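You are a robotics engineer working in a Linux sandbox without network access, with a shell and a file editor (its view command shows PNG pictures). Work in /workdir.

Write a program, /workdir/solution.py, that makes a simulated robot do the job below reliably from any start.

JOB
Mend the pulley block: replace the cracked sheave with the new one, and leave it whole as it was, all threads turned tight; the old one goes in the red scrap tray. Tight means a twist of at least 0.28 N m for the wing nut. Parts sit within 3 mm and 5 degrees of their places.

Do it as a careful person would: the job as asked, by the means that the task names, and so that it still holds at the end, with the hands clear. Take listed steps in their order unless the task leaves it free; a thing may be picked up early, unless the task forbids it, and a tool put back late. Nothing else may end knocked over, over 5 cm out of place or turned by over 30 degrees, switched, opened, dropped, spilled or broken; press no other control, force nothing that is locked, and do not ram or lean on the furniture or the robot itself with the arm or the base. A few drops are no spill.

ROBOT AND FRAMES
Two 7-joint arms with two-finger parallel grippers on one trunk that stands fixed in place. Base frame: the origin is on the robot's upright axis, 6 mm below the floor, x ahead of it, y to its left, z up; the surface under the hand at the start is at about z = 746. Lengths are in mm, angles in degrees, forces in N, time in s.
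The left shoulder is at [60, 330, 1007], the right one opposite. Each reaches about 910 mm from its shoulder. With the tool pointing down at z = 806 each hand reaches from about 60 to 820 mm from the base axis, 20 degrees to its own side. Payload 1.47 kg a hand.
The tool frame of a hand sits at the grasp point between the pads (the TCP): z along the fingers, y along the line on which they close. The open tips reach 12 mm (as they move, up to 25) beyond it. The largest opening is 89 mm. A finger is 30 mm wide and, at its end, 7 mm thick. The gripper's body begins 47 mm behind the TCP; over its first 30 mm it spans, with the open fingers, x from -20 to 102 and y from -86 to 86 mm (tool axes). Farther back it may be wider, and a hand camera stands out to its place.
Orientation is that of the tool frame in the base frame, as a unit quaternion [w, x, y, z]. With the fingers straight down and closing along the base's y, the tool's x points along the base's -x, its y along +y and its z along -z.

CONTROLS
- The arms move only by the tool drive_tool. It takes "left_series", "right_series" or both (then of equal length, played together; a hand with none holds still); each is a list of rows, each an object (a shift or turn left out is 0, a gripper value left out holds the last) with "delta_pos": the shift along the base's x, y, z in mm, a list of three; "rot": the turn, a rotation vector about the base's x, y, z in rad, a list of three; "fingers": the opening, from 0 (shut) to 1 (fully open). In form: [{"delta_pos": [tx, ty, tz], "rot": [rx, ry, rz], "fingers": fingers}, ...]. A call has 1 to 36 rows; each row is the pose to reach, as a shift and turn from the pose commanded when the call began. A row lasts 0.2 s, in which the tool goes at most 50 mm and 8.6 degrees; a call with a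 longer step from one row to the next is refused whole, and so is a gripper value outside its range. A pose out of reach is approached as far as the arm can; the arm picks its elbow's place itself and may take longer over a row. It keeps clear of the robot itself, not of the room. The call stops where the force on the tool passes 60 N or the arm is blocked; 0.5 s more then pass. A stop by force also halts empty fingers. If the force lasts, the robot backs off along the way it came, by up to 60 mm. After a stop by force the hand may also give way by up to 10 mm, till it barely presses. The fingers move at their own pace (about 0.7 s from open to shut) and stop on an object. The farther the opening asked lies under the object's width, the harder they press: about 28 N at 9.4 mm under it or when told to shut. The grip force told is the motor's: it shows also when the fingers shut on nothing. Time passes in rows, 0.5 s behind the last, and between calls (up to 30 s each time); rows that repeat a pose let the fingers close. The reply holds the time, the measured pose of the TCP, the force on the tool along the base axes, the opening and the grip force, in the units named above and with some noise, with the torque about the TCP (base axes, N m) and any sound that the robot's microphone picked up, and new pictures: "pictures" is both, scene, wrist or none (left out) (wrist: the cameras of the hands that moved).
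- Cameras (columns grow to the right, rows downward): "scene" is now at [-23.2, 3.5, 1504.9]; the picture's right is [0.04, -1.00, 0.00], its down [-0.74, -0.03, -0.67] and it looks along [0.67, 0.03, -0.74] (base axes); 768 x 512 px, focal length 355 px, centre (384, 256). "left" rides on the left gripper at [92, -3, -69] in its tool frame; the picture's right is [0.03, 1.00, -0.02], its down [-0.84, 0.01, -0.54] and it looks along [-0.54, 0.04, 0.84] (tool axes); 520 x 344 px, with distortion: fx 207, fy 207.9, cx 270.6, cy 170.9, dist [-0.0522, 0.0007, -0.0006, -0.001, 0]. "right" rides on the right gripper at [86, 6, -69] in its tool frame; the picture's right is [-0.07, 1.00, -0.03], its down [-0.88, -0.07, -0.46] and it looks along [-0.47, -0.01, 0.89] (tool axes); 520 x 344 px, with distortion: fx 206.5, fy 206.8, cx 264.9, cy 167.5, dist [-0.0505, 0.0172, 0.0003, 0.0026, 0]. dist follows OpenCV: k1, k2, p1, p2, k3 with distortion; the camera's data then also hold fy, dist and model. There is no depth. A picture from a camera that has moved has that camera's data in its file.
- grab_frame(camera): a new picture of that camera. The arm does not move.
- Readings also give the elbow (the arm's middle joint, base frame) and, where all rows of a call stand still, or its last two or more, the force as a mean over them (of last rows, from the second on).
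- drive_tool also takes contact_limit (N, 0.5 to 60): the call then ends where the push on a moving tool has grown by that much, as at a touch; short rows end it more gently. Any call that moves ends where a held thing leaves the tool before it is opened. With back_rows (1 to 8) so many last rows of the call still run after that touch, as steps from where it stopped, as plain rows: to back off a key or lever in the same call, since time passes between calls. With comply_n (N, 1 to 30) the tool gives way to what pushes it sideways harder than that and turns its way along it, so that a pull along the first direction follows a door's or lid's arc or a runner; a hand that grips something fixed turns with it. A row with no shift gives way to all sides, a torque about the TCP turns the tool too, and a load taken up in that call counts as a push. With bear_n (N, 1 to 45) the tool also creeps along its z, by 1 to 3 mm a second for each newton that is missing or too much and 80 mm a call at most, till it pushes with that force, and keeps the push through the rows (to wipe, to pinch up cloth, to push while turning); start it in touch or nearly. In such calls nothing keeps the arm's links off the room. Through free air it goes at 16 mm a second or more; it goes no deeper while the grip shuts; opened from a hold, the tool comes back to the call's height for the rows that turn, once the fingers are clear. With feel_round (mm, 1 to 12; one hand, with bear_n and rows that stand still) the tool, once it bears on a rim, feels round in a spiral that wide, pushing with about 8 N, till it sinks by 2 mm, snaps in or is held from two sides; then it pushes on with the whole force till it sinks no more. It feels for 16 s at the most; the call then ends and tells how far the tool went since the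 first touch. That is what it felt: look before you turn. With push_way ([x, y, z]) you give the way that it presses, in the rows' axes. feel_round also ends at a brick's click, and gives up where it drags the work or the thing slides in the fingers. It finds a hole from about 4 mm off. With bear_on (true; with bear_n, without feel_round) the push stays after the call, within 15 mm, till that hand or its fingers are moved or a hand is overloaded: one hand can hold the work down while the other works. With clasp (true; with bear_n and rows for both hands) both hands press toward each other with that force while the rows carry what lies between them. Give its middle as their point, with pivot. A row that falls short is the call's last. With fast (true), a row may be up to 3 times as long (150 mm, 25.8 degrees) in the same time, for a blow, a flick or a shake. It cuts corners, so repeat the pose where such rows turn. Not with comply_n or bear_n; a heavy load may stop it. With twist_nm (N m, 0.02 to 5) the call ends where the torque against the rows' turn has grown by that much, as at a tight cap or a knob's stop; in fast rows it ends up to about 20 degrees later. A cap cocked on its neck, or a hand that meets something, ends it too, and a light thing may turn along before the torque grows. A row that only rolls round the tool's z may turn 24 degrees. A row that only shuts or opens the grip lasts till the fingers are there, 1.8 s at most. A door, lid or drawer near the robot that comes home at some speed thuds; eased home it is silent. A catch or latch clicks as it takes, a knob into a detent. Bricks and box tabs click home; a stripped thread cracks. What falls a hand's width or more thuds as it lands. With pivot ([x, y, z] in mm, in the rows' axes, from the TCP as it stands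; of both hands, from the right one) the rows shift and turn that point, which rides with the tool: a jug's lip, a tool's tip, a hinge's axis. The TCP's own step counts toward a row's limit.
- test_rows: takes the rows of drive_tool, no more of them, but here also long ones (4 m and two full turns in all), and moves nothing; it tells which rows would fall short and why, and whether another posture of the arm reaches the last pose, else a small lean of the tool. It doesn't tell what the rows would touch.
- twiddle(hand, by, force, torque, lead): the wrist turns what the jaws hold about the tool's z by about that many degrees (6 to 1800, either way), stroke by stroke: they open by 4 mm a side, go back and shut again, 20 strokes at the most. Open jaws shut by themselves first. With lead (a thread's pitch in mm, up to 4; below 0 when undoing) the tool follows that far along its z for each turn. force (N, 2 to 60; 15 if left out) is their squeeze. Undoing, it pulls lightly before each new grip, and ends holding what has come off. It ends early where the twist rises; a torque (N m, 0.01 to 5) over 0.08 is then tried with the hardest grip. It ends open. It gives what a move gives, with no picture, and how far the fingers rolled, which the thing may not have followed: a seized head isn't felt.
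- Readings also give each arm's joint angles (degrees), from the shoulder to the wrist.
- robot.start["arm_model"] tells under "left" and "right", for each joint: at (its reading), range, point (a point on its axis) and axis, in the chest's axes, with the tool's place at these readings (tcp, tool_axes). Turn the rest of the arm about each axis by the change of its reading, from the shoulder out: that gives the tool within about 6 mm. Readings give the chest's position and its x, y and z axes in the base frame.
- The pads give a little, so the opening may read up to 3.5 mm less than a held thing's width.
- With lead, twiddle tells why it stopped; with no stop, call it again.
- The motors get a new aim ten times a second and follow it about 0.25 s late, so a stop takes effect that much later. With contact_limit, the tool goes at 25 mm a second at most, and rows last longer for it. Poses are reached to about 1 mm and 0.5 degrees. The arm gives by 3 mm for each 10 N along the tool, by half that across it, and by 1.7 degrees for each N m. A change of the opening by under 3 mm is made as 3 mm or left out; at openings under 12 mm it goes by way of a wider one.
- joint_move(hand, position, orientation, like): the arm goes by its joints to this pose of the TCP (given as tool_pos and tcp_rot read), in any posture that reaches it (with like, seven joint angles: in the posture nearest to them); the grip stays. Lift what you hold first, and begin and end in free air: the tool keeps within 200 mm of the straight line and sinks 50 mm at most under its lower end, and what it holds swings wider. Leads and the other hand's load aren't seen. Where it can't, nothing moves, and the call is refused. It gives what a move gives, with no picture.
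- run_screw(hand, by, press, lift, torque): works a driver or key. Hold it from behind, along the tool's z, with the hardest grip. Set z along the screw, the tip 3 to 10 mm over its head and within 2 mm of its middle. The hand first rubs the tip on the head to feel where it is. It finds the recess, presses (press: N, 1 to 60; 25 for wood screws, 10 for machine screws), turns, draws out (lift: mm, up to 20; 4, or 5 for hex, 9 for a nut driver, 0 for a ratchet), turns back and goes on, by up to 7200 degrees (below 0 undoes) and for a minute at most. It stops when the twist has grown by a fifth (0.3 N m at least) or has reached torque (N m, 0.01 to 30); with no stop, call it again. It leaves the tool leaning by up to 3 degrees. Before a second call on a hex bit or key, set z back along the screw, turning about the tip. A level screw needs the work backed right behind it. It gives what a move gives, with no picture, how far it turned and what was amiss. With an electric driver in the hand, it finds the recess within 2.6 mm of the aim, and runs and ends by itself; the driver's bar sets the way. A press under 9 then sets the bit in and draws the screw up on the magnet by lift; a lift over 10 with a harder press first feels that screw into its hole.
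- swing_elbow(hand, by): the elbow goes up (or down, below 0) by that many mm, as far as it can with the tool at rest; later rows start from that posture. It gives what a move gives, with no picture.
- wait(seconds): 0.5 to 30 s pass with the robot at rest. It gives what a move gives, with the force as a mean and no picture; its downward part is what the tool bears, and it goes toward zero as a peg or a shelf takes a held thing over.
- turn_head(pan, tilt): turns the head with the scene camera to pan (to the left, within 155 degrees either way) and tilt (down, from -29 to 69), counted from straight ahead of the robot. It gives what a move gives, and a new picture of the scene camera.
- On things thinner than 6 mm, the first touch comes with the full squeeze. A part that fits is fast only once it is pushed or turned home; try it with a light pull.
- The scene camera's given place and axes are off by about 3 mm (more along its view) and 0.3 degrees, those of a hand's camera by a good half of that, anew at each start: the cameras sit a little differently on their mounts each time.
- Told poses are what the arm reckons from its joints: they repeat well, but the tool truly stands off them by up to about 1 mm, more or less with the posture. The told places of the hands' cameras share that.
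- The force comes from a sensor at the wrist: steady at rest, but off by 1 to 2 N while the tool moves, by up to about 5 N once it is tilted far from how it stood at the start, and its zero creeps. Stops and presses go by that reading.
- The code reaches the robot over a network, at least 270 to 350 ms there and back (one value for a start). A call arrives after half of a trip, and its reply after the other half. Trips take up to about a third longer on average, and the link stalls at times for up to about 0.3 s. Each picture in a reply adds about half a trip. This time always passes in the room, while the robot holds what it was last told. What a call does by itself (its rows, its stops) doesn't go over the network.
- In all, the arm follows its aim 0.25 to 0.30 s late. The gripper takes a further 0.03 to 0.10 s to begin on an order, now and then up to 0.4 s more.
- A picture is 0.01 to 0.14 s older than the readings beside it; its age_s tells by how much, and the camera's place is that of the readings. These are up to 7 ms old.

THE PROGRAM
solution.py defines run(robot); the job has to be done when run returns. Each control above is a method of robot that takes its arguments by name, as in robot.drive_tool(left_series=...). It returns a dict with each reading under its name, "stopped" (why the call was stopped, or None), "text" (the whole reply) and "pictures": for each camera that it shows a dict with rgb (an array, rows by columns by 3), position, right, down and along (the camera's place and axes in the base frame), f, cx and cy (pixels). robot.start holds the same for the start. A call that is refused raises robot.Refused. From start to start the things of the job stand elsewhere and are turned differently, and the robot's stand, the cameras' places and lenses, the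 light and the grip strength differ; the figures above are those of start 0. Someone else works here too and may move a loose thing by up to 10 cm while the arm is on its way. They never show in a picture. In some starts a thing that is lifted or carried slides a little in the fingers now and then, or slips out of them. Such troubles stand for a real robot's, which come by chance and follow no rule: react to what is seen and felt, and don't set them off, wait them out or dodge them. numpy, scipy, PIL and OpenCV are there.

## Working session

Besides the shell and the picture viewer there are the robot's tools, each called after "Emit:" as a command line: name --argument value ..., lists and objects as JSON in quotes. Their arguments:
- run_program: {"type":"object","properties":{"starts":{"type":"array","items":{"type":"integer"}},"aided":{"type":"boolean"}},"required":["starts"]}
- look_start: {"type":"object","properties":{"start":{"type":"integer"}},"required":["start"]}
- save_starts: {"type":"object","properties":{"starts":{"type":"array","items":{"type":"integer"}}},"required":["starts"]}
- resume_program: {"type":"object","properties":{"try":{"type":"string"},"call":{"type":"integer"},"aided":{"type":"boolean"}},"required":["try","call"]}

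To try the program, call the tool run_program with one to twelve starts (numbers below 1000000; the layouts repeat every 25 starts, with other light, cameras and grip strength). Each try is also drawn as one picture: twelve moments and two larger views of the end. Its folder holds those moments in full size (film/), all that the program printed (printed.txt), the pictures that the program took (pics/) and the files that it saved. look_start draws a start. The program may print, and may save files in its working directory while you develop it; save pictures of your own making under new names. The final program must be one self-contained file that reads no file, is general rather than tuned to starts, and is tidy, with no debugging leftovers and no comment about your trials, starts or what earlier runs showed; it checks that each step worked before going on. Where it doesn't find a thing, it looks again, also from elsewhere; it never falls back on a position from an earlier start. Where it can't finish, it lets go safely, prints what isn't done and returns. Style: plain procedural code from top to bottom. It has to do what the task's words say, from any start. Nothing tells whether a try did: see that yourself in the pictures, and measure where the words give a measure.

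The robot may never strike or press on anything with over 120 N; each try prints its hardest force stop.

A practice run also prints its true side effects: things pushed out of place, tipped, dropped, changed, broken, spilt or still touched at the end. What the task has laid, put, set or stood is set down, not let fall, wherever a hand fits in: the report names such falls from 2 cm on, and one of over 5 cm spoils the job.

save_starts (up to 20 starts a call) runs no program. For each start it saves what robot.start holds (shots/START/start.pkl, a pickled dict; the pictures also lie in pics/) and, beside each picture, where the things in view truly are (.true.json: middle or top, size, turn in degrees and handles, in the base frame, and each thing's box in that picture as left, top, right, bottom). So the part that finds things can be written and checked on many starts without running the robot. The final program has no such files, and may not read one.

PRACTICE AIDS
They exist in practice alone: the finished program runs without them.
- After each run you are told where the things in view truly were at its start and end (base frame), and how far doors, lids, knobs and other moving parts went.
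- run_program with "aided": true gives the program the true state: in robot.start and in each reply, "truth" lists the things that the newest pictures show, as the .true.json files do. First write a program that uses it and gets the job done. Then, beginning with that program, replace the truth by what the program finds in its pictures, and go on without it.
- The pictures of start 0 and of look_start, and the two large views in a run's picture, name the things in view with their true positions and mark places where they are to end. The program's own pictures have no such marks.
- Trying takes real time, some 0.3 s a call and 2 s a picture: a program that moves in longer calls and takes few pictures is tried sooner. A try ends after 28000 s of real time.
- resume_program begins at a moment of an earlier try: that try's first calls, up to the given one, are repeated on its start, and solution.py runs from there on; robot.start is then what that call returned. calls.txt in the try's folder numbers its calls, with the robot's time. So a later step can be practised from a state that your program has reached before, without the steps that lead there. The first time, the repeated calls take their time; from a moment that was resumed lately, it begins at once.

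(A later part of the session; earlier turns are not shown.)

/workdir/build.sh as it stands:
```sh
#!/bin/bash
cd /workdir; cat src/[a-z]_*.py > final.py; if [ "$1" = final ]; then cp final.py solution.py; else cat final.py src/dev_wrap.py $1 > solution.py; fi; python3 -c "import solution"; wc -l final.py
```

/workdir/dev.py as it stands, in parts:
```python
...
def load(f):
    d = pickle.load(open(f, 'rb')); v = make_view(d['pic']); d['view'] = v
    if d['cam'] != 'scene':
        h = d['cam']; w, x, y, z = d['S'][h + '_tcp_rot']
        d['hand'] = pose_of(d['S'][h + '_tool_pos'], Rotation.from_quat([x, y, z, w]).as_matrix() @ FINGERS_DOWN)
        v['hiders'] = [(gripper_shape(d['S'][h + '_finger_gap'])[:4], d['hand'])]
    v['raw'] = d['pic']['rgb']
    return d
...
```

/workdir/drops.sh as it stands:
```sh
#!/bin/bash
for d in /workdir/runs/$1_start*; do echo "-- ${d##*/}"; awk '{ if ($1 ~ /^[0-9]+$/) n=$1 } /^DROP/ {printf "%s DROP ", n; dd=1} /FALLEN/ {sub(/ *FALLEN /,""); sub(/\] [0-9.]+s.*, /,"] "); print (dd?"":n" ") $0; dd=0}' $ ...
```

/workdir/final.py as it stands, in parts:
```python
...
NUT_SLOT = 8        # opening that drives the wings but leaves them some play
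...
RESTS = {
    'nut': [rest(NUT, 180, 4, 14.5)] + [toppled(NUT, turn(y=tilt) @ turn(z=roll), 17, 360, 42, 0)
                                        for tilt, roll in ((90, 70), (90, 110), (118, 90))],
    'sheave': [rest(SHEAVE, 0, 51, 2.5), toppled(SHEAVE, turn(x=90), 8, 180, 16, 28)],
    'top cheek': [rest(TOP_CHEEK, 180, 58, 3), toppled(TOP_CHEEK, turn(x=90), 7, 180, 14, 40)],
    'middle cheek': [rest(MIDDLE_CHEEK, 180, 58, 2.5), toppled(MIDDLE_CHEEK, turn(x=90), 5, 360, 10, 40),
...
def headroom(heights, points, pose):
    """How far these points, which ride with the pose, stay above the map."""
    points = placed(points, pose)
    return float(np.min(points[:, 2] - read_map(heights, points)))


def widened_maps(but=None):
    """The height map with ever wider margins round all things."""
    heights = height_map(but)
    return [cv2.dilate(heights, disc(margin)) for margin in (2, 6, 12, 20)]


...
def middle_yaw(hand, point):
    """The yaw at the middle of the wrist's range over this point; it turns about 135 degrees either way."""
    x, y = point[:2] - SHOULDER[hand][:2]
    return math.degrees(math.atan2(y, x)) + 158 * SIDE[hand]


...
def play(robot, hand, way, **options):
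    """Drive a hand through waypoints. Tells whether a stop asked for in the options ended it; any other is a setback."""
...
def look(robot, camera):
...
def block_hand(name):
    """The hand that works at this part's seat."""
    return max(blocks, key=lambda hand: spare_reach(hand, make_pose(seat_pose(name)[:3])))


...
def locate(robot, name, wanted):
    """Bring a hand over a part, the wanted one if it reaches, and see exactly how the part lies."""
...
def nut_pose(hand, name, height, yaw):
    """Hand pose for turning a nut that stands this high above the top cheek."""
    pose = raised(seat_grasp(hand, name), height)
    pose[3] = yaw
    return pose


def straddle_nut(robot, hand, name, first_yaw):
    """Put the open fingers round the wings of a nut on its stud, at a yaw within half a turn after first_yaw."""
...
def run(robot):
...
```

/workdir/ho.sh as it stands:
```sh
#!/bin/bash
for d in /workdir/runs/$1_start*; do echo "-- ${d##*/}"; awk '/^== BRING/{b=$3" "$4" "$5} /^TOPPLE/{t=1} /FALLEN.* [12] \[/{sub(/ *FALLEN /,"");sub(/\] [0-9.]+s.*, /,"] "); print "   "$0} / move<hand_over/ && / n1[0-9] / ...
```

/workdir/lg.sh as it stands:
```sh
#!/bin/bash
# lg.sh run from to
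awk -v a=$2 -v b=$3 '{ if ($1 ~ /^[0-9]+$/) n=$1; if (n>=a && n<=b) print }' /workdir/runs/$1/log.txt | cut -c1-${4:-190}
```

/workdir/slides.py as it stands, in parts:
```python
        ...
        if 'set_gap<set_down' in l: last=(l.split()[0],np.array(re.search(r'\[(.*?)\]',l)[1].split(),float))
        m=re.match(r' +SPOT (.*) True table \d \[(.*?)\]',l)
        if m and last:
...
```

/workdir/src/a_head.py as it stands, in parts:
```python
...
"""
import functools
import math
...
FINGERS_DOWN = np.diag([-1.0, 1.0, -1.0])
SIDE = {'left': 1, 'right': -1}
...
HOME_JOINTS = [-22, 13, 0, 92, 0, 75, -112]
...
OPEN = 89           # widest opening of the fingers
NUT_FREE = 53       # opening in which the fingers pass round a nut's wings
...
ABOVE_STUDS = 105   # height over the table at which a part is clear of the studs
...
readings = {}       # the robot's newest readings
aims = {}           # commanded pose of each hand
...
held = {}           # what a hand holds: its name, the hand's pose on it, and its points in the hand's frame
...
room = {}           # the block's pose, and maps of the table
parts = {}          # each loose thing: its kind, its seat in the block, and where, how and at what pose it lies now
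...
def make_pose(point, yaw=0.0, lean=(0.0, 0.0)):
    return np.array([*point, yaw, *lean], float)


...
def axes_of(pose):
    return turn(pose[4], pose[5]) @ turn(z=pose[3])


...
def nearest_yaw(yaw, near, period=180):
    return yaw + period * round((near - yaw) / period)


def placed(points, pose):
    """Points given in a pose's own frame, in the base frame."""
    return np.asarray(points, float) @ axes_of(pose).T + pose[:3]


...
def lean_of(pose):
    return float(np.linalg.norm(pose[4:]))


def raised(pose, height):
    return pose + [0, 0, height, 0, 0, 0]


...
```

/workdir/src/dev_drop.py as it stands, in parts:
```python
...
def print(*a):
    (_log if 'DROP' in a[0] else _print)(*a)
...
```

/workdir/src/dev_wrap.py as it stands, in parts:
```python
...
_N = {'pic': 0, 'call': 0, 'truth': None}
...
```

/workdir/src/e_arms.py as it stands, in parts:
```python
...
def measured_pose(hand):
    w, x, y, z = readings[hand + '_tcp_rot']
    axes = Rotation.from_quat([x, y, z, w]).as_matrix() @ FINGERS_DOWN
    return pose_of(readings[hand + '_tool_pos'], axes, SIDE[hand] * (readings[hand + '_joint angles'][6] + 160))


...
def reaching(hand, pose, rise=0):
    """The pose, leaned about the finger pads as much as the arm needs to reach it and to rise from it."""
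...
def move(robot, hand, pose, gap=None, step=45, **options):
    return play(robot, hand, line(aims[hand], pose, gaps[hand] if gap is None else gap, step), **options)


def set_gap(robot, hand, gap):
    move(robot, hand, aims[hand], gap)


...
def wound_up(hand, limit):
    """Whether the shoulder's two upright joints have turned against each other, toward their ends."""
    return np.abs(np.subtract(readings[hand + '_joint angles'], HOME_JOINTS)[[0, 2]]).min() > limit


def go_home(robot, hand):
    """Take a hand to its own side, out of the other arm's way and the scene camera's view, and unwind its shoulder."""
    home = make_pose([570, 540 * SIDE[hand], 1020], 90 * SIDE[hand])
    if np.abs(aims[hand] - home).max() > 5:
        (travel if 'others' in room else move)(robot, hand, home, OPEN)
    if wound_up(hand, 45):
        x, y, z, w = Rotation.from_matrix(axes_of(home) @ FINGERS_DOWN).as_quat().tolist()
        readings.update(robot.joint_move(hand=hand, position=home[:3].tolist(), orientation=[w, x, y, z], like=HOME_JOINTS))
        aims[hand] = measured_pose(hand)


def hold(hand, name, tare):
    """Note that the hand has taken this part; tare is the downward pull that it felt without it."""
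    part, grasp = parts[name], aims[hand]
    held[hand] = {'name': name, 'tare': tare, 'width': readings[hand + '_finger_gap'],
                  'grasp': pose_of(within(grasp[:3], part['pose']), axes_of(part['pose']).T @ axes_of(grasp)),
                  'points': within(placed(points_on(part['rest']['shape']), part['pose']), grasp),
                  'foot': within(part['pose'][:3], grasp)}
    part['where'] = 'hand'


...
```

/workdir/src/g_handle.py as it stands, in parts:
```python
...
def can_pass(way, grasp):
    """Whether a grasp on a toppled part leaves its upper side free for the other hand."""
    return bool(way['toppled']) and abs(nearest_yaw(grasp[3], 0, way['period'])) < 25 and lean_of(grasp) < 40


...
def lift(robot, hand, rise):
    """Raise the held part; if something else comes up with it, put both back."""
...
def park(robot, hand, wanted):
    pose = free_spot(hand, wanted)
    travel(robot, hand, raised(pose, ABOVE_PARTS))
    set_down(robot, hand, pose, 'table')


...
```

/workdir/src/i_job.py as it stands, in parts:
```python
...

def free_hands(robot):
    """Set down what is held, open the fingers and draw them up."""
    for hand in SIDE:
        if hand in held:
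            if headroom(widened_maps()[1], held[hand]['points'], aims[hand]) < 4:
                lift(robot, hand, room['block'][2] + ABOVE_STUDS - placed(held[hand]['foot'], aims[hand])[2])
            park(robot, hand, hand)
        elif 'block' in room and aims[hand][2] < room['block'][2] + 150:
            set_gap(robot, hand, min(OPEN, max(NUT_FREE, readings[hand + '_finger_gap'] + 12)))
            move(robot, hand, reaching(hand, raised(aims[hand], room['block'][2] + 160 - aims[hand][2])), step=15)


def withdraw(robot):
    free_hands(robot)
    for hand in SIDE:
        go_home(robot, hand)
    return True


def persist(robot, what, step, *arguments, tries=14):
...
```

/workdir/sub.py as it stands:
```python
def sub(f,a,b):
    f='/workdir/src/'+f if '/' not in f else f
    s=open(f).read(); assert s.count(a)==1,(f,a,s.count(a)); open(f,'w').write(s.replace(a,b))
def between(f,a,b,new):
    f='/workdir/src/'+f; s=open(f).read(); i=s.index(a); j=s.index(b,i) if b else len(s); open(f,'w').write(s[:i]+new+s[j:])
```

```bash
cd /workdir && f(){ ./lg.sh $1 $2 $3 300 | sed -E 's/ Tz-?[0-9.]+//; s/stopped in row/row/'; }; f 017_start12 222 246 | grep -v "PIC\|weigh"; f 017_start1 478 480; python3 -c "
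import cv2
a=cv2.imread('runs/017_start1/film.png')[600:]; b=cv2.imread('runs/017_start12/film.png')[600:]
cv2.imwrite('mine/two.png',cv2.vconcat([a,b]))"
```

```text
   SEAT middle cheek -0.1 0.0 11.4 0.0 0.0 0.0 0.24
   FALLEN middle cheek True askew 2 [593.7 24.2 759.8 -82.1 -3.6 27.7] 12.7s ('middle cheek', [600.0, 25.0, 772.0], -82.0, 154)
223 l travel<travel<pick_up n21 [602.2 24.7 837.9 97.7 0.3 -0.2] g61.9/0 F[0.3 0.6 0.0] J[16 38 17]
224 l move<pick_up n10 [602.0 25.4 787.9 97.9 0.3 -0.3] g61.9/0 F[0.3 0.4 0.0]
225 l move<set_gap<pick_up n1 [602.3 25.4 788.3 97.9 0.3 -0.3] g55.3/28 F[0.0 0.5 2.7]
228 l travel<travel<hand_over n12 [480.1 0.0 969.7 75.5 -73.4 18.7] g55.3/27 F[0.4 0.4 -1.1] J[-49 44 75 121 47 49 -120]
229 r travel<travel<hand_over n27 [430.1 -54.4 909.0 -140.0 74.2 -70.8] g77.9/0 F[0.6 -1.4 -0.2] J[18 17 6 163 157 102 -175]
230 r move<hand_over n12 [470.2 -10.8 922.7 -140.0 74.2 -70.8] g77.9/0 F[0.5 -1.4 -0.1]
231 r move<set_gap<hand_over n1 [467.5 -9.9 922.4 -140.1 74.6 -70.7] g58.0/28 F[-2.3 1.0 0.2]
232 l move<set_gap<hand_over n1 [479.4 -0.1 969.6 75.2 -73.4 19.3] g70.7/0 F[0.2 0.5 -0.4]
233 l move<hand_over n6 [499.6 75.5 988.5 75.2 -73.4 19.2] g70.7/0 F[0.3 0.7 -0.5]
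234 l travel<travel<go_home n25 [570.0 539.8 1020.0 89.8 0.1 -0.6] g88.7/0 F[0.5 0.5 -0.1] J[-64 20 50]
235 r travel<travel<park n16 [367.7 -47.3 808.8 -140.4 -0.0 0.1] g58.0/28 F[0.4 -0.9 -0.6] J[12 36 43]
236 r move<lower<set_down n17 [367.8 -46.5 778.3 -140.3 0.1 0.1] g58.0/28 F[0.5 -0.6 1.2] row 13 (right hand): TOUCH
237 r move<set_gap<set_down n1 [368.0 -46.7 778.3 -140.4 0.1 0.1] g69.7/0 F[0.5 -0.8 0.5]
238 r move<set_down<park n3 [367.9 -47.0 823.1 -140.4 0.1 -0.1] g69.7/0 F[0.6 -0.8 0.2]
239 r travel<travel<go_home n30 [466.4 -288.3 823.1 -115.8 0.2 -0.3] g88.4/0 F[0.6 -0.7 0.1] right hand out of reach, approached as far as the arm can: row 15 (row 15: joint 6, 7 at its end (1 is at the shoulder); short by 16.0 mm and 2.0 degr J[-47 86 97]
PRINT middle cheek to the table: the right arm fell short
240 r move<set_gap<free_hands n1 [466.3 -288.0 823.1 -115.7 0.1 -0.4] g88.4/0 F[0.5 -0.8 0.1]
241 r move<free_hands n6 [464.8 -286.8 858.4 -116.1 0.1 -0.4] g88.4/0 F[0.7 -1.0 0.2] right hand out of reach, approached as far as the arm can: row 3 (row 3: joint 6, 7 at its end (1 is at the shoulder); short by 8.0 mm and 0.0 degrees
PRINT middle cheek to the table: the right arm fell short
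242 r move<set_gap<free_hands n1 [464.8 -286.8 858.2 -116.1 0.1 -0.4] g88.4/0 F[0.7 -0.9 0.2]
243 r move<free_hands n4 [462.2 -285.6 883.6 -116.7 0.0 -0.9] g88.4/0 F[0.8 -0.9 0.1] right hand out of reach, approached as far as the arm can: row 3 (row 3: joint 6, 7 at its end (1 is at the shoulder); short by 13.0 mm and 1.0 degree
PRINT middle cheek to the table: the right arm fell short
244 r move<set_gap<free_hands n1 [462.3 -285.5 883.4 -116.7 0.1 -0.8] g88.4/0 F[0.8 -0.9 0.1]
245 r move<free_hands n2 [461.0 -283.8 902.2 -117.2 -0.1 -1.0] g88.4/0 F[0.7 -0.8 0.2] right hand out of reach, approached as far as the arm can: row 2 (row 2: joint 6, 7 at its end (1 is at the shoulder); short by 7.0 mm and 0.0 degrees
PRINT middle cheek to the table: the right arm fell short
246 r travel<travel<go_home n17 [460.9 -284.9 901.8 -117.2 -0.1 -1.0] g88.4/0 F[0.5 -0.8 0.1] right hand out of reach, approached as far as the arm can: row 1 (row 1: joint 6, 7 at its end (1 is at the shoulder); short by 16.0 mm and 2.0 degree J[-47 75 102]
PRINT middle cheek to the table: the right arm fell short
478 l travel<travel<locate n14 [703.2 136.6 914.3 99.2 -0.1 -0.1] g88.7/0 F[0.0 -0.3 0.3] J[6 46 20]
479 PIC left look<locate
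   SEAT hook-end nut 0.2 0.1 -0.6 -75.5 0.0 0.0 0.49
   SPOT hook-end nut True block 0 [703.5 136.1 833.7 -156.1 0.0 0.0] 0.7s None
PRINT The block is mended, its nuts are tight at 0.41 and 0.40 N m, and the cracked sheave is in the scrap tray.
480 l travel<travel<go_home n23 [569.8 540.6 1020.1 89.8 0.1 0.2] g88.7/0 F[0.1 -0.2 0.1] J[-34 15 14]
```

View /workdir/mine/two.png

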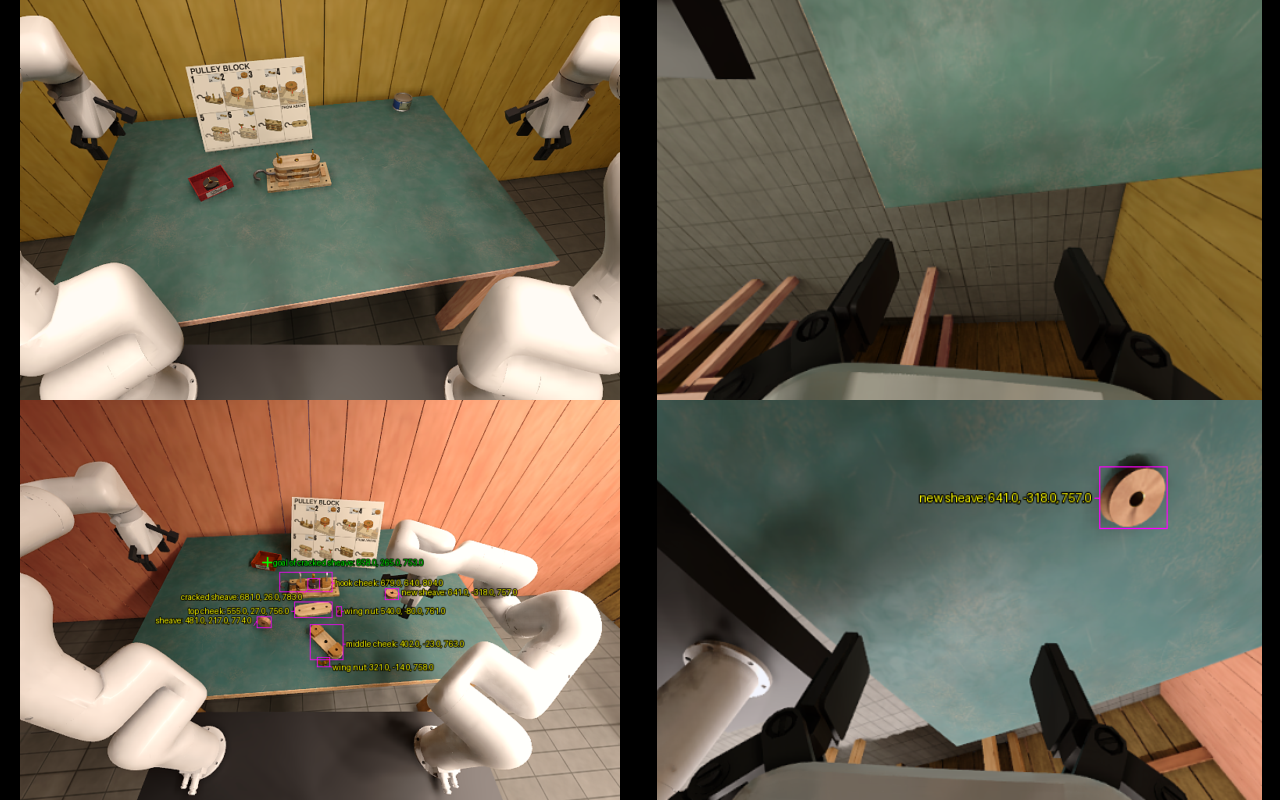

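```bash
cd /workdir && python3 -c "
import pickle
print(pickle.load(open('shots/0/start.pkl','rb'))['arm_model']['right']['range'])"; ./ho.sh 017 | grep -v "fake)" | sed -E 's/ True table//; s/ F\[.*//; s/-end nut//; s/ \[.*\]//' | paste -sd'|' | sed 's/  */ /g; s/|--/\n--/g'; ./drops.sh 017 | grep -E "DROP|^--" | sed -E 's/ \[.*\]//; s/ DROP//; s/-end nut//' | paste -sd'|' | sed 's/|--/\n--/g';  f(){ ./lg.sh $1 $2 $3 200 | sed -E 's/ Tz-?[0-9.]+//; s/stopped in row/row/; s/ J\[.*//'; }; f 017_start13 212 224 | grep -v "PIC\|weigh\|SEAT"
```

```text
[[-175.0, 175.0], [-116.0, 118.0], [-175.0, 175.0], [-3.0, 181.0], [-175.0, 175.0], [-95.0, 178.0], [-175.0, 175.0]]
-- 017_start1| upper sheave 1 90)|170 upper sheave table g50.8/28|325 tail block g4.0/26|413 hook block g4.0/26
-- 017_start12| tail 1 90)|142 tail table g4.0/26| upper sheave 1 90)| middle cheek True askew 2 154)|230 middle cheek table g58.0/28
-- 017_start13| upper sheave 1 90)| middle cheek 2 180)|275 middle cheek block g58.1/28|405 hook block g4.1/27|428 hook block g4.1/26
-- 017_start3| upper sheave 1 90)|270 upper sheave block g51.9/28|322 tail block g3.9/26| tail 1 90)|349 tail block g3.9/26|427 hook block g3.9/26
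-- 017_start6| upper sheave 1 90)|288 upper sheave block g51.7/28|360 tail block g4.1/26|439 hook block g4.1/25|475 hook block g4.1/26
-- 017_start8| upper sheave 1 90)|262 upper sheave block g51.5/28|319 tail block g4.0/26|397 hook block g4.0/26
-- 017_start1|108 tail table 3 118)|190 middle cheek table 0 0)|209 lower sheave table 0 7s None|281 top cheek table 0 6s None
-- 017_start12|123 tail table 1 90)|161 top cheek False lost 0 0)|212 middle cheek askew 2 154)
-- 017_start13|56 hook table 3 118)|110 tail table 0 0)|174 middle cheek False lost 0 0)|255 middle cheek table 2 180)|409 hook False lost 0 118)
-- 017_start3|177 middle cheek table 0 0)|196 lower sheave table 0 0)|275 upper sheave table 0 6s None|326 tail table 1 90)
-- 017_start6|134 top cheek table 0 0)|183 middle cheek table 0 0)|318 top cheek askew 0 13)|443 hook table 3 118)
-- 017_start8|134 top cheek askew 0 14)
   SPOT new sheave True table 0 [645.4 -246.5 743.2 0.0 0.0 0.0] 0.4s ('new sheave', [647.0, -246.0], 743.0, 152.0, 0)
213 r travel<travel<pick_up n2 [644.2 -247.1 817.8 -89.7 0.0 -0.2] g74.1/0 F[0.1 0.6 0.2]
214 r move<pick_up n10 [644.8 -247.0 768.5 -89.7 0.0 -0.2] g74.1/0 F[0.0 0.5 0.2]
215 r move<set_gap<pick_up n1 [644.7 -247.3 767.9 -89.7 0.0 -0.2] g50.3/27 F[-0.2 0.5 0.0]
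218 r travel<travel<park n26 [479.4 219.5 802.4 -89.7 0.0 -0.2] g50.3/28 F[0.1 0.5 -0.1]
219 r move<lower<set_down n17 [479.5 219.7 783.6 -89.7 0.0 -0.2] g50.3/28 F[0.0 0.5 0.4] row 10 (right hand): TOUCH
PRINT new sheave to the block: it came down on something else
220 r travel<travel<park n22 [679.9 -139.8 803.1 -89.7 0.0 -0.2] g50.3/28 F[-0.2 0.6 -0.2]
221 r move<lower<set_down n17 [680.6 -139.5 767.9 -89.7 0.0 0.0] g50.3/28 F[-0.1 0.5 0.3] row 15 (right hand): TOUCH
222 r move<set_gap<set_down n1 [680.5 -139.5 767.8 -89.7 0.0 0.0] g62.6/0 F[0.1 0.5 -0.1]
223 r move<set_down<park n3 [679.5 -140.0 812.6 -89.7 0.0 0.0] g62.6/0 F[-0.4 0.7 0.1]
224 r travel<travel<locate n2 [680.2 -140.3 817.7 -89.7 0.0 0.0] g88.4/0 F[-0.3 0.3 0.1]
```

```bash
cd /workdir && cat > /tmp/e4.py <<'EOF'
import sys; sys.path.insert(0,'/workdir')
from sub import sub, between
sub('g_handle.py',"abs(nearest_yaw(grasp[3], 0, way['period'])) < 25 and lean_of(grasp) < 40","max(abs(nearest_yaw(grasp[3], 0, way['period'])), lean_of(grasp)) < 8")
between('e_arms.py','def go_home(','def hold(','''def cramped(hand):
    """Whether a joint is near its end, or the forearm has rolled over."""
    angles = np.array(readings[hand + '_joint angles'])
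    return np.abs(angles[:, None] - readings['arm_model'][hand]['range']).min() < 5 or abs(angles[4]) > 130


def home_pose(hand):
    return make_pose([570, 540 * SIDE[hand], 1020], 90 * SIDE[hand])


def unwind(robot, hand):
    """Go home by the joints, into the usual posture."""
    home = home_pose(hand)
    x, y, z, w = Rotation.from_matrix(axes_of(home) @ FINGERS_DOWN).as_quat().tolist()
    readings.update(robot.joint_move(hand=hand, position=home[:3].tolist(), orientation=[w, x, y, z], like=HOME_JOINTS))
    aims[hand] = measured_pose(hand)


def go_home(robot, hand):
    """Take a hand to its own side, out of the other arm's way and the scene camera's view."""
    if np.abs(aims[hand] - home_pose(hand)).max() > 5:
        (travel if 'others' in room else move)(robot, hand, home_pose(hand), OPEN)
    if wound_up(hand, 45) or cramped(hand):
        unwind(robot, hand)


''')
between('i_job.py','def free_hands(','def withdraw(','''def free_hands(robot):
    """Draw the hands up, unwind a cramped arm, and set down what is held."""
    clear = room['block'][2] + 180 if 'block' in room else 0
    for hand in SIDE:
        if hand in held and headroom(widened_maps()[1], held[hand]['points'], aims[hand]) < 4:
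            lift(robot, hand, room['block'][2] + ABOVE_STUDS - placed(held[hand]['foot'], aims[hand])[2])
        if hand not in held and aims[hand][2] < clear - 10:
            set_gap(robot, hand, min(OPEN, max(NUT_FREE, readings[hand + '_finger_gap'] + 12)))
        for _ in range(6):
            if (hand not in held or cramped(hand)) and aims[hand][2] < clear - 10:
                with contextlib.suppress(Setback):
                    move(robot, hand, reaching(hand, raised(aims[hand], clear - aims[hand][2])), step=15)
        if cramped(hand):
            unwind(robot, hand)
        if hand in held:
            park(robot, hand, hand)


''')
sub('a_head.py','import functools','import contextlib\nimport functools')
EOF
python3 /tmp/e4.py && cat > mkresume.py <<'EOF'
"""mkresume.py RUN PIC 'python statements' -> src/dev_resume.py: restores the program's state, then runs the statements"""
import sys,pickle,base64,zlib
d=pickle.load(open(f'runs/{sys.argv[1]}/p{int(sys.argv[2]):03d}.pkl','rb')); st=d['state']; st['room']=pickle.load(open(f'runs/{sys.argv[1]}/room.pkl','rb')); st['arm_model']=d['S']['arm_model']
blob=base64.b64encode(zlib.compress(pickle.dumps(st))).decode()
body='\n'.join('    '+l for l in sys.argv[3].split('\n'))
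open('src/dev_resume.py','w').write(f'''

import base64, zlib
def mend(robot):
    st = pickle.loads(zlib.decompress(base64.b64decode("{blob}")))
    readings['arm_model'] = st['arm_model']
    for k, v in (('mounts', mounts), ('blocks', blocks), ('room', room)): v.update(st[k])
    for n, p in st['parts'].items(): parts[n] = dict(p, rest=RESTS[p['kind']][p['rest']])
    pickle.dump(room, open('room.pkl', 'wb'))
{body}
''')
EOF
python3 mkresume.py 017_start12 222 "parts['middle cheek'].update(where='table', rest=RESTS['middle cheek'][0], pose=make_pose([402,-23,room['block'][2]],41))
bring(robot, 'middle cheek', 'table'); bring(robot, 'lower sheave', 'tray')
parts['new sheave']['seat'], parts['lower sheave']['seat'] = parts['lower sheave']['seat'], None
for n in ('new sheave', 'middle cheek', 'upper sheave', 'top cheek', 'tail-end nut', 'hook-end nut'): bring(robot, n, 'block')" && ./build.sh src/dev_resume.py
```

```text
1422 final.py
```

Emit:
resume_program --try "017_start12" --call 238

```text
start 12: the program ran to its end; ended at 1608 s after 292 calls; force stops 0; side effects: none; picture: runs/018_start12/film.png
truly, at the start (base frame, mm): new sheave middle [641.0, -318.0, 757.0], turned 176.0 degrees; middle cheek middle [681.0, 26.0, 807.0], turned -86.0 degrees; sheave middle [681.0, 26.0, 811.0], turned -86.0 degrees; top cheek middle [681.0, 26.0, 828.0], turned -86.0 degrees; wing nut middle [677.0, 83.0, 847.0], turned -86.0 degrees; wing nut middle [685.0, -31.0, 847.0], turned -86.0 degrees; cracked sheave middle [681.0, 26.0, 783.0], turned -86.0 degrees; red scrap tray inside top [858.0, 265.0, 753.0], turned -105.0 degrees; hook cheek middle [678.0, 64.0, 804.0], turned -86.0 degrees
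truly, at the end (base frame, mm): new sheave middle [681.0, 25.0, 783.0], turned 179.0 degrees; middle cheek middle [681.0, 26.0, 807.0], turned -87.0 degrees; sheave middle [681.0, 26.0, 811.0], turned 122.0 degrees; top cheek middle [681.0, 27.0, 828.0], turned -87.0 degrees; wing nut middle [678.0, 83.0, 847.0], turned -161.0 degrees; wing nut middle [684.0, -31.0, 847.0], turned -82.0 degrees; cracked sheave middle [849.0, 267.0, 761.0], turned -7.0 degrees; red scrap tray inside top [858.0, 265.0, 753.0], turned -105.0 degrees
[1] middle cheek to the table: the right arm fell short
[208] hook-end nut to the block: the other hand did not get hold of it
[289] The block is mended, its nuts are tight at 0.43 and 0.68 N m, and the cracked sheave is in the scrap tray.
```

```bash
cd /workdir && for r in 018_start12 014_start120; do grep "tighten" runs/$r/log.txt | grep -E "Tz0\.[1-9]" | sed -E 's/ g[0-9.\/]+ F\[.*\] Tz/ Tz/; s/stopped in row/row/' | cut -c1-110; echo; done; ./lg.sh 018_start12 195 205 190 | grep -v "weigh\|PIC"; python3 - <<'EOF'
import glob,subprocess
n=sorted(glob.glob('/workdir/runs/014_start120/p*.pkl'))[-1][-7:-4]
subprocess.run(['python3','mkresume.py','014_start120',n,'''for name, sign in (('tail-end nut', -1), ('hook-end nut', 1)):
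    hand = locate(robot, name, block_hand(name))
    h = straddle_nut(robot, hand, name, middle_yaw(hand, parts[name]['pose']) - 90)
    tare = readings[hand + '_torque'][2]; set_gap(robot, hand, NUT_SLOT); y0 = aims[hand][3]; out = []
    for k in range(1, 14):
        play(robot, hand, [(nut_pose(hand, name, h, y0 + sign * 2 * k), NUT_SLOT)] * 4)
        out.append(f"{measured_pose(hand)[3] - y0:.0f}:{readings[hand + '_torque'][2] - tare:.2f}")
        if abs(readings[hand + '_torque'][2] - tare) > 0.62: break
    print(name, 'noted', round(parts[name]['twist'], 2), *out); set_gap(robot, hand, NUT_FREE)'''])
EOF
./build.sh src/dev_resume.py
```

```text
168 r tighten n26 [684.0 -29.9 873.7 -63.8 0.0 0.0] Tz0.17 row 4 (right hand): the torque grew by the amount a
170 r tighten n22 [684.1 -29.9 873.6 -75.1 0.1 0.1] Tz0.23 row 3 (right hand): the torque grew by the amount a
173 r tighten n21 [683.9 -30.1 873.4 -89.6 0.2 0.2] Tz0.29 row 3 (right hand): the torque grew by the amount a
174 r tighten n3 [684.2 -30.2 873.5 -93.8 0.1 0.1] Tz0.66
283 l tighten n23 [678.0 82.6 873.8 203.7 -0.1 -0.1] Tz0.13 row 2 (left hand): the torque grew by the amount a
284 l tighten n3 [678.3 82.8 874.0 196.0 -0.2 -0.1] Tz0.35
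285 l tighten n3 [678.2 82.8 874.0 193.0 -0.2 -0.3] Tz0.39
286 l tighten n3 [678.2 82.8 874.0 190.8 -0.2 -0.2] Tz0.43

274 r tighten n23 [650.7 -149.2 861.6 -73.6 -0.0 0.2] Tz0.25 row 2 (right hand): the torque grew by the amount
275 r tighten n3 [650.7 -149.2 861.7 -80.2 -0.0 0.2] Tz0.34
276 r tighten n3 [650.7 -149.2 861.7 -82.6 -0.0 0.2] Tz0.36
277 r tighten n3 [650.7 -149.1 861.7 -84.6 -0.1 0.1] Tz0.39
332 r tighten n23 [648.4 -35.5 861.6 -75.8 0.1 0.2] Tz0.17 row 3 (right hand): the torque grew by the amount a
333 r tighten n3 [647.9 -34.9 861.8 -83.5 -0.1 -0.1] Tz0.52

195 r travel<go_home<locate n31 [570.4 -540.3 1020.2 -91.0 0.1 -0.1] g88.7/0 F[0.8 -0.9 0.2] Tz-0.01 J[-51 17 34]
196 l travel<locate n33 [324.4 -10.5 822.8 21.6 0.3 0.1] g88.7/0 F[0.1 -0.4 -0.1] Tz0.01 J[14 8 38]
   SPOT hook-end nut True table 1 [326.1 -14.5 749.2 13.9 0.0 0.0] 1.2s None
198 l travel<pick_up n3 [325.6 -14.6 822.6 13.7 0.4 -0.1] g64.1/0 F[-0.2 -0.3 -0.1] Tz0.00 J[13 9 39]
199 l move<pick_up n10 [325.6 -14.7 772.9 13.7 0.3 0.0] g64.1/0 F[0.1 -0.2 -0.4] Tz0.00
200 l move<set_gap<pick_up n1 [325.6 -14.8 773.4 13.7 0.4 -0.1] g43.6/28 F[0.2 -0.5 -0.3] Tz0.00
203 l travel<hand_over n34 [480.0 0.0 969.5 254.6 -43.6 11.6] g43.6/28 F[0.0 -0.1 -0.8] Tz-0.07 J[6 9 18 116 50 60 70]
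204 r travel<hand_over n26 [462.8 -66.3 1017.2 -215.8 43.3 -11.7] g23.6/0 F[0.3 -0.9 0.2] Tz0.06 J[-38 -26 51 134 73 61 12]
205 r move<hand_over n12 [472.5 -33.9 984.3 -215.8 43.2 -11.9] g23.6/0 F[0.6 -1.5 0.5] Tz0.04 stopped in row 12 (right hand): TOUCH (hand on the other arm)
1422 final.py
```

Emit:
resume_program --try "014_start120" --call 337

```text
start 120: the program ran to its end; ended at 990 s after 44 calls; force stops 0; side effects: none; picture: runs/019_start120/film.png
truly, at the start (base frame, mm): new sheave middle [727.0, -275.0, 744.0], turned -175.0 degrees; middle cheek middle [649.0, -93.0, 794.0], turned -88.0 degrees; sheave middle [649.0, -93.0, 798.0], turned -88.0 degrees; top cheek middle [649.0, -93.0, 815.0], turned -88.0 degrees; wing nut middle [648.0, -36.0, 834.0], turned -88.0 degrees; wing nut middle [651.0, -150.0, 834.0], turned -88.0 degrees; cracked sheave middle [649.0, -93.0, 770.0], turned -88.0 degrees; red scrap tray inside top [669.0, 203.0, 740.0], turned -107.0 degrees; hook cheek middle [648.0, -54.0, 791.0], turned -88.0 degrees
truly, at the end (base frame, mm): new sheave middle [650.0, -92.0, 770.0], turned -174.0 degrees; middle cheek middle [650.0, -92.0, 794.0], turned -88.0 degrees; sheave middle [650.0, -92.0, 798.0], turned -86.0 degrees; top cheek middle [650.0, -92.0, 815.0], turned -88.0 degrees; wing nut middle [647.0, -35.0, 834.0], turned 133.0 degrees; wing nut middle [652.0, -149.0, 834.0], turned 88.0 degrees; cracked sheave middle [670.0, 200.0, 748.0], turned -53.0 degrees; red scrap tray inside top [669.0, 203.0, 740.0], turned -107.0 degrees; red scrap tray middle [669.0, 203.0, 751.0], turned -107.0 degrees
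[20] tail-end nut noted 0.39 -2:0.01 -4:0.00 -6:0.00 -8:0.02 -10:-0.01 -12:0.00 -14:0.01 -16:0.02 -18:0.06 -19:0.46 -22:0.00 -24:0.05 -26:0.05
[40] hook-end nut noted 0.53 2:-0.01 4:-0.01 6:-0.01 8:-0.01 10:-0.07 12:-0.11 14:-0.02 16:-0.02 18:-0.13 20:-0.13 22:-0.07 24:-0.09 26:-0.07
[41] The block is mended, its nuts are tight at 0.53 and 0.39 N m, and the cracked sheave is in the scrap tray.
```

```bash
cd /workdir && python3 - <<'EOF'
import glob,subprocess
n=sorted(glob.glob('/workdir/runs/014_start120/p*.pkl'))[-1][-7:-4]
subprocess.run(['python3','mkresume.py','014_start120',n,'''for name, sign in (('tail-end nut', -1), ('hook-end nut', 1)):
    hand = locate(robot, name, block_hand(name))
    def yaw():
        look(robot, hand); T = [x for x in _N['truth'] if x['name'] == 'wing nut' and np.linalg.norm(x['centre'][:2] - aims[hand][:2]) < 20]
        return T[0]['yaw'] if T else None
    print(name, 'true', yaw(), 'seen', parts[name]['pose'][3].round(), [x for x in _N['truth'] if x['name'] == 'wing nut'][:1])
    h = straddle_nut(robot, hand, name, middle_yaw(hand, parts[name]['pose']) - 90)
    set_gap(robot, hand, NUT_SLOT); out = [f'{aims[hand][3]:.0f}/{yaw()}']
    for limit in (0.1, 0.2, 0.28, 0.35, 0.45, 0.55, 0.7):
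        y = aims[hand][3]; stop = play(robot, hand, [(nut_pose(hand, name, h, y + sign * 0.5 * k), NUT_SLOT) for k in range(1, 37)], twist_nm=limit)
        y = measured_pose(hand)[3]; t = readings[hand + '_torque'][2]
        play(robot, hand, [(nut_pose(hand, name, h, y - sign * 3), NUT_SLOT)] * 2)
        out.append(f"| {limit}: stop={stop} hand {y:.1f} rest {t:.2f} nut {yaw()}")
        if not stop: break
    print(name, 'noted', round(parts[name]['twist'], 2), *out); set_gap(robot, hand, NUT_FREE)'''])
EOF
./build.sh src/dev_resume.py
```

```text
1422 final.py
```

Emit:
resume_program --try "014_start120" --call 337 --aided true

```text
start 120: the program ran to its end; ended at 1036 s after 48 calls; force stops 0; side effects: none; picture: runs/020_start120/film.png
truly, at the start (base frame, mm): new sheave middle [727.0, -275.0, 744.0], turned -175.0 degrees; middle cheek middle [649.0, -93.0, 794.0], turned -88.0 degrees; sheave middle [649.0, -93.0, 798.0], turned -88.0 degrees; top cheek middle [649.0, -93.0, 815.0], turned -88.0 degrees; wing nut middle [648.0, -36.0, 834.0], turned -88.0 degrees; wing nut middle [651.0, -150.0, 834.0], turned -88.0 degrees; cracked sheave middle [649.0, -93.0, 770.0], turned -88.0 degrees; red scrap tray inside top [669.0, 203.0, 740.0], turned -107.0 degrees; hook cheek middle [648.0, -54.0, 791.0], turned -88.0 degrees
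truly, at the end (base frame, mm): new sheave middle [650.0, -92.0, 770.0], turned -174.0 degrees; middle cheek middle [650.0, -92.0, 794.0], turned -88.0 degrees; sheave middle [650.0, -92.0, 798.0], turned -86.0 degrees; top cheek middle [650.0, -92.0, 815.0], turned -88.0 degrees; wing nut middle [647.0, -35.0, 834.0], turned 131.0 degrees; wing nut middle [652.0, -149.0, 834.0], turned 74.0 degrees; cracked sheave middle [670.0, 200.0, 748.0], turned -53.0 degrees; red scrap tray inside top [669.0, 203.0, 740.0], turned -107.0 degrees; red scrap tray middle [669.0, 203.0, 751.0], turned -107.0 degrees
[3] tail-end nut true 103.0 seen -77.0 [{'name': 'wing nut', 'centre': [648.0, -36.0, 834.0], 'size': [44.0, 17.0, 24.0], 'yaw': 108.0, 'tilt': 0, 'foot_top_z': [822.0, 846.0]}]
[29] tail-end nut noted 0.39 -77/103.0 | 0.1: stop=True hand -86.8 rest 0.48 nut 94.0 | 0.2: stop=True hand -94.9 rest 0.47 nut 94.0 | 0.28: stop=True hand -97.1 rest 0.52 nut 93.0 | 0.35: stop=True hand -110.1 rest 0.49 nut 89.0 | 0.45: stop=True hand -117.2 rest 0.63 nut 85.0 | 0.55: stop=True hand -123.3 rest 0.88 nut 78.0 | 0.7: stop=True hand -129.7 rest 0.89 nut 73.0
[33] hook-end nut true 108.0 seen -73.0 [{'name': 'wing nut', 'centre': [648.0, -36.0, 834.0], 'size': [44.0, 17.0, 24.0], 'yaw': 108.0, 'tilt': 0, 'foot_top_z': [822.0, 846.0]}]
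[44] hook-end nut noted 0.53 -73/108.0 | 0.1: stop=True hand -62.0 rest -0.39 nut 111.0 | 0.2: stop=False hand -46.7 rest -0.05 nut 131.0
[45] The block is mended, its nuts are tight at 0.53 and 0.39 N m, and the cracked sheave is in the scrap tray.
```

```bash
cd /workdir && grep "tighten" runs/014_start123/log.txt | grep -E "Tz0\.[1-9]" | sed -E 's/ g[0-9.\/]+ F\[.*\] Tz/ Tz/; s/stopped in row/row/' | cut -c1-80; python3 - <<'EOF'
import glob,subprocess
n=sorted(glob.glob('/workdir/runs/014_start123/p*.pkl'))[-1][-7:-4]
subprocess.run(['python3','mkresume.py','014_start123',n,'''for name, back in (('hook-end nut', 0), ('tail-end nut', 45)):
    hand = locate(robot, name, block_hand(name))
    def yaw():
        look(robot, hand); T = [x for x in _N['truth'] if x['name'] == 'wing nut' and np.linalg.norm(x['centre'][:2] - aims[hand][:2]) < 20]
        return int(T[0]['yaw']) if T else None
    h = straddle_nut(robot, hand, name, middle_yaw(hand, parts[name]['pose']) - 90)
    tare = readings[hand + '_torque'][2]; out = [f'start {yaw()}']; set_gap(robot, hand, 0)
    for step in [0] + [9] * (back // 9) + [-4] * 24:
        play(robot, hand, [(nut_pose(hand, name, h, aims[hand][3] + step), 0)] * 3)
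        t = readings[hand + '_torque'][2] - tare
        out.append(f"{measured_pose(hand)[3]:.0f}/{yaw()}:{t:.2f}" + (' HEARD' if 'heard' in readings['text'] else ''))
        if t > 1.6: break
    print(name, 'noted', round(parts[name]['twist'], 2), *out, readings[hand + '_finger_gap']); set_gap(robot, hand, NUT_FREE)'''])
EOF
./build.sh src/dev_resume.py
```

```text
272 r tighten n22 [695.1 -196.2 874.9 -86.8 0.2 0.1] Tz0.22 row 3 (right hand): 
273 r tighten n3 [695.0 -196.2 875.0 -94.5 0.0 0.2] Tz0.46
327 r tighten n26 [715.3 -84.0 874.5 -71.8 -0.1 -0.1] Tz0.22 row 5 (right hand):
328 r tighten n3 [715.0 -84.0 874.7 -78.9 -0.1 -0.2] Tz0.33
329 r tighten n3 [714.8 -83.9 874.8 -82.1 -0.1 -0.1] Tz0.40
1422 final.py
```

Emit:
resume_program --try "014_start123" --call 333 --aided true

```text
start 123: the program ran to its end; ended at 952 s after 53 calls; force stops 0; side effects: none; picture: runs/021_start123/film.png
truly, at the start (base frame, mm): new sheave middle [489.0, -239.0, 757.0], turned 0.0 degrees; middle cheek middle [705.0, -139.0, 807.0], turned -100.0 degrees; sheave middle [705.0, -139.0, 811.0], turned -100.0 degrees; top cheek middle [705.0, -139.0, 828.0], turned -100.0 degrees; wing nut middle [715.0, -83.0, 847.0], turned -100.0 degrees; wing nut middle [696.0, -196.0, 847.0], turned -100.0 degrees; cracked sheave middle [705.0, -139.0, 783.0], turned -100.0 degrees; red scrap tray inside top [730.0, 165.0, 753.0], turned -143.0 degrees; hook cheek middle [712.0, -102.0, 804.0], turned -100.0 degrees
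truly, at the end (base frame, mm): new sheave middle [706.0, -140.0, 783.0], turned -10.0 degrees; middle cheek middle [705.0, -140.0, 807.0], turned -100.0 degrees; sheave middle [705.0, -140.0, 811.0], turned -110.0 degrees; top cheek middle [706.0, -140.0, 828.0], turned -101.0 degrees; wing nut middle [715.0, -84.0, 847.0], turned 59.0 degrees; wing nut middle [695.0, -196.0, 847.0], turned -84.0 degrees; cracked sheave middle [731.0, 165.0, 761.0], turned -66.0 degrees; red scrap tray inside top [730.0, 165.0, 753.0], turned -143.0 degrees
[49] hook-end nut noted 0.4 start 106 -74/106:-0.04 -77/104:0.46 -81/100:0.50 -85/96:0.58 -89/93:0.69 -92/91:0.76 -96/89:0.76 -100/87:0.84 -104/85:0.85 -108/84:0.99 -112/82:0.96 -116/80:1.06 -120/78:1.11 -124/76:1.17 -128/74:1.27 -132/71:1.14 -135/69:1.29 -140/67:1.28 -143/64:1.43 -147/62:1.53 -151/59:1.65 21.6
[50] The block is not mended; the right arm fell short. hook-end nut: block, tail-end nut: block, lower sheave: tray, middle cheek: block, upper sheave: block, top cheek: block, new sheave: block
```

```bash
cd /workdir && ./lg.sh 021_start123 49 53 420; python3 - <<'EOF'
import glob,subprocess
n=sorted(glob.glob('/workdir/runs/014_start120/p*.pkl'))[-1][-7:-4]
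subprocess.run(['python3','mkresume.py','014_start120',n,'''for name, back in (('tail-end nut', 0), ('hook-end nut', 0)):
    hand = locate(robot, name, block_hand(name))
    def yaw():
        look(robot, hand); T = [x for x in _N['truth'] if x['name'] == 'wing nut' and np.linalg.norm(x['centre'][:2] - aims[hand][:2]) < 20]
        return int(T[0]['yaw']) if T else None
    h = straddle_nut(robot, hand, name, middle_yaw(hand, parts[name]['pose']) - 90)
    tare = readings[hand + '_torque'][2]; out = [f'start {yaw()}']; set_gap(robot, hand, 0)
    for step in [0] + [-3] * 7 + [3] * 3 + [15] * 3 + [-4] * 14:
        play(robot, hand, [(nut_pose(hand, name, h, aims[hand][3] + step), 0)] * 3)
        t = readings[hand + '_torque'][2] - tare
        out.append(f"{measured_pose(hand)[3]:.0f}/{yaw()}:{t:.2f}" + (' HEARD' if 'heard' in readings['text'] else ''))
    print(name, 'noted', round(parts[name]['twist'], 2), *out, readings[hand + '_finger_gap']); set_gap(robot, hand, NUT_FREE)'''])
EOF
./build.sh src/dev_resume.py
```

```text
49 PIC right look<yaw<run
PRINT hook-end nut noted 0.4 start 106 -74/106:-0.04 -77/104:0.46 -81/100:0.50 -85/96:0.58 -89/93:0.69 -92/91:0.76 -96/89:0.76 -100/87:0.84 -104/85:0.85 -108/84:0.99 -112/82:0.96 -116/80:1.06 -120/78:1.11 -124/76:1.17 -128/74:1.27 -132/71:1.14 -135/69:1.29 -140/67:1.28 -143/64:1.43 -147/62:1.53 -151/59:1.65 21.6
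50 r move<set_gap n1 [715.3 -83.8 874.3 -150.3 0.1 -0.2] g52.8/0 F[-0.9 -0.2 -0.7] Tz0.00 right hand out of reach, approached as far as the arm can: row 1 (row 1: the arm is stretched; short by 0.0 mm and 4.0 degrees)
PRINT The block is not mended; the right arm fell short. hook-end nut: block, tail-end nut: block, lower sheave: tray, middle cheek: block, upper sheave: block, top cheek: block, new sheave: block
51 r move<set_gap<free_hands n1 [715.3 -83.8 874.4 -150.3 0.1 -0.2] g64.8/0 F[-1.0 -0.3 -0.9] Tz0.00
52 r move<free_hands<withdraw n4 [714.4 -83.6 928.7 -150.3 0.1 -0.3] g64.8/0 F[-1.0 -0.1 -1.2] Tz0.01
53 r travel<go_home<withdraw n26 [569.9 -539.6 1019.7 -89.6 -0.1 -0.1] g88.8/0 F[-1.0 0.1 -0.8] Tz0.01 J[-25 14 3]
1422 final.py
```

Emit:
resume_program --try "014_start120" --call 337 --aided true

```text
start 120: the program ran to its end; ended at 1057 s after 131 calls; force stops 0; side effects: none; picture: runs/022_start120/film.png
truly, at the start (base frame, mm): new sheave middle [727.0, -275.0, 744.0], turned -175.0 degrees; middle cheek middle [649.0, -93.0, 794.0], turned -88.0 degrees; sheave middle [649.0, -93.0, 798.0], turned -88.0 degrees; top cheek middle [649.0, -93.0, 815.0], turned -88.0 degrees; wing nut middle [648.0, -36.0, 834.0], turned -88.0 degrees; wing nut middle [651.0, -150.0, 834.0], turned -88.0 degrees; cracked sheave middle [649.0, -93.0, 770.0], turned -88.0 degrees; red scrap tray inside top [669.0, 203.0, 740.0], turned -107.0 degrees; hook cheek middle [648.0, -54.0, 791.0], turned -88.0 degrees
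truly, at the end (base frame, mm): new sheave middle [649.0, -93.0, 770.0], turned -175.0 degrees; middle cheek middle [649.0, -93.0, 794.0], turned -89.0 degrees; sheave middle [649.0, -93.0, 798.0], turned -87.0 degrees; top cheek middle [649.0, -94.0, 815.0], turned -89.0 degrees; wing nut middle [648.0, -37.0, 834.0], turned 94.0 degrees; wing nut middle [650.0, -151.0, 834.0], turned 86.0 degrees; cracked sheave middle [670.0, 200.0, 748.0], turned -53.0 degrees; red scrap tray inside top [669.0, 203.0, 740.0], turned -107.0 degrees; red scrap tray middle [669.0, 203.0, 751.0], turned -107.0 degrees
[63] tail-end nut noted 0.39 start 103 -77/103:0.18 -80/101:0.38 -83/98:0.45 -85/95:0.55 -88/93:0.61 -91/90:0.69 -94/89:0.72 -97/87:0.76 -94/87:0.60 -93/87:-0.07 -90/89:-0.62 -75/104:-0.35 -59/121:-0.06 -44/136:0.01 -48/132:-0.02 -52/128:0.02 -56/124:0.04 -60/120:0.06 -64/116:0.09 -68/112:0.15 -72/109:0.22 -76/105:0.33 -79/101:0.38 -84/97:0.48 -87/94:0.56 -91/90:0.68 -95/88:0.74 -99/86:0.78 6.9
[127] hook-end nut noted 0.53 start 108 -72/108:0.15 -74/106:0.50 -77/104:0.60 -80/101:0.68 -83/99:0.71 -86/98:0.75 -89/96:0.80 -92/95:0.83 -89/94:0.75 -87/94:0.40 -84/95:-0.20 -70/109:-0.43 -55/125:-0.16 -39/141:0.01 -43/137:0.01 -47/133:0.05 -51/129:0.07 -55/125:0.12 -59/121:0.17 -63/118:0.26 -67/114:0.36 -71/110:0.42 -74/106:0.50 -78/102:0.63 -82/100:0.69 -86/98:0.75 -90/95:0.79 -93/94:0.83 8.1
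[128] The block is mended, its nuts are tight at 0.53 and 0.39 N m, and the cracked sheave is in the scrap tray.
```

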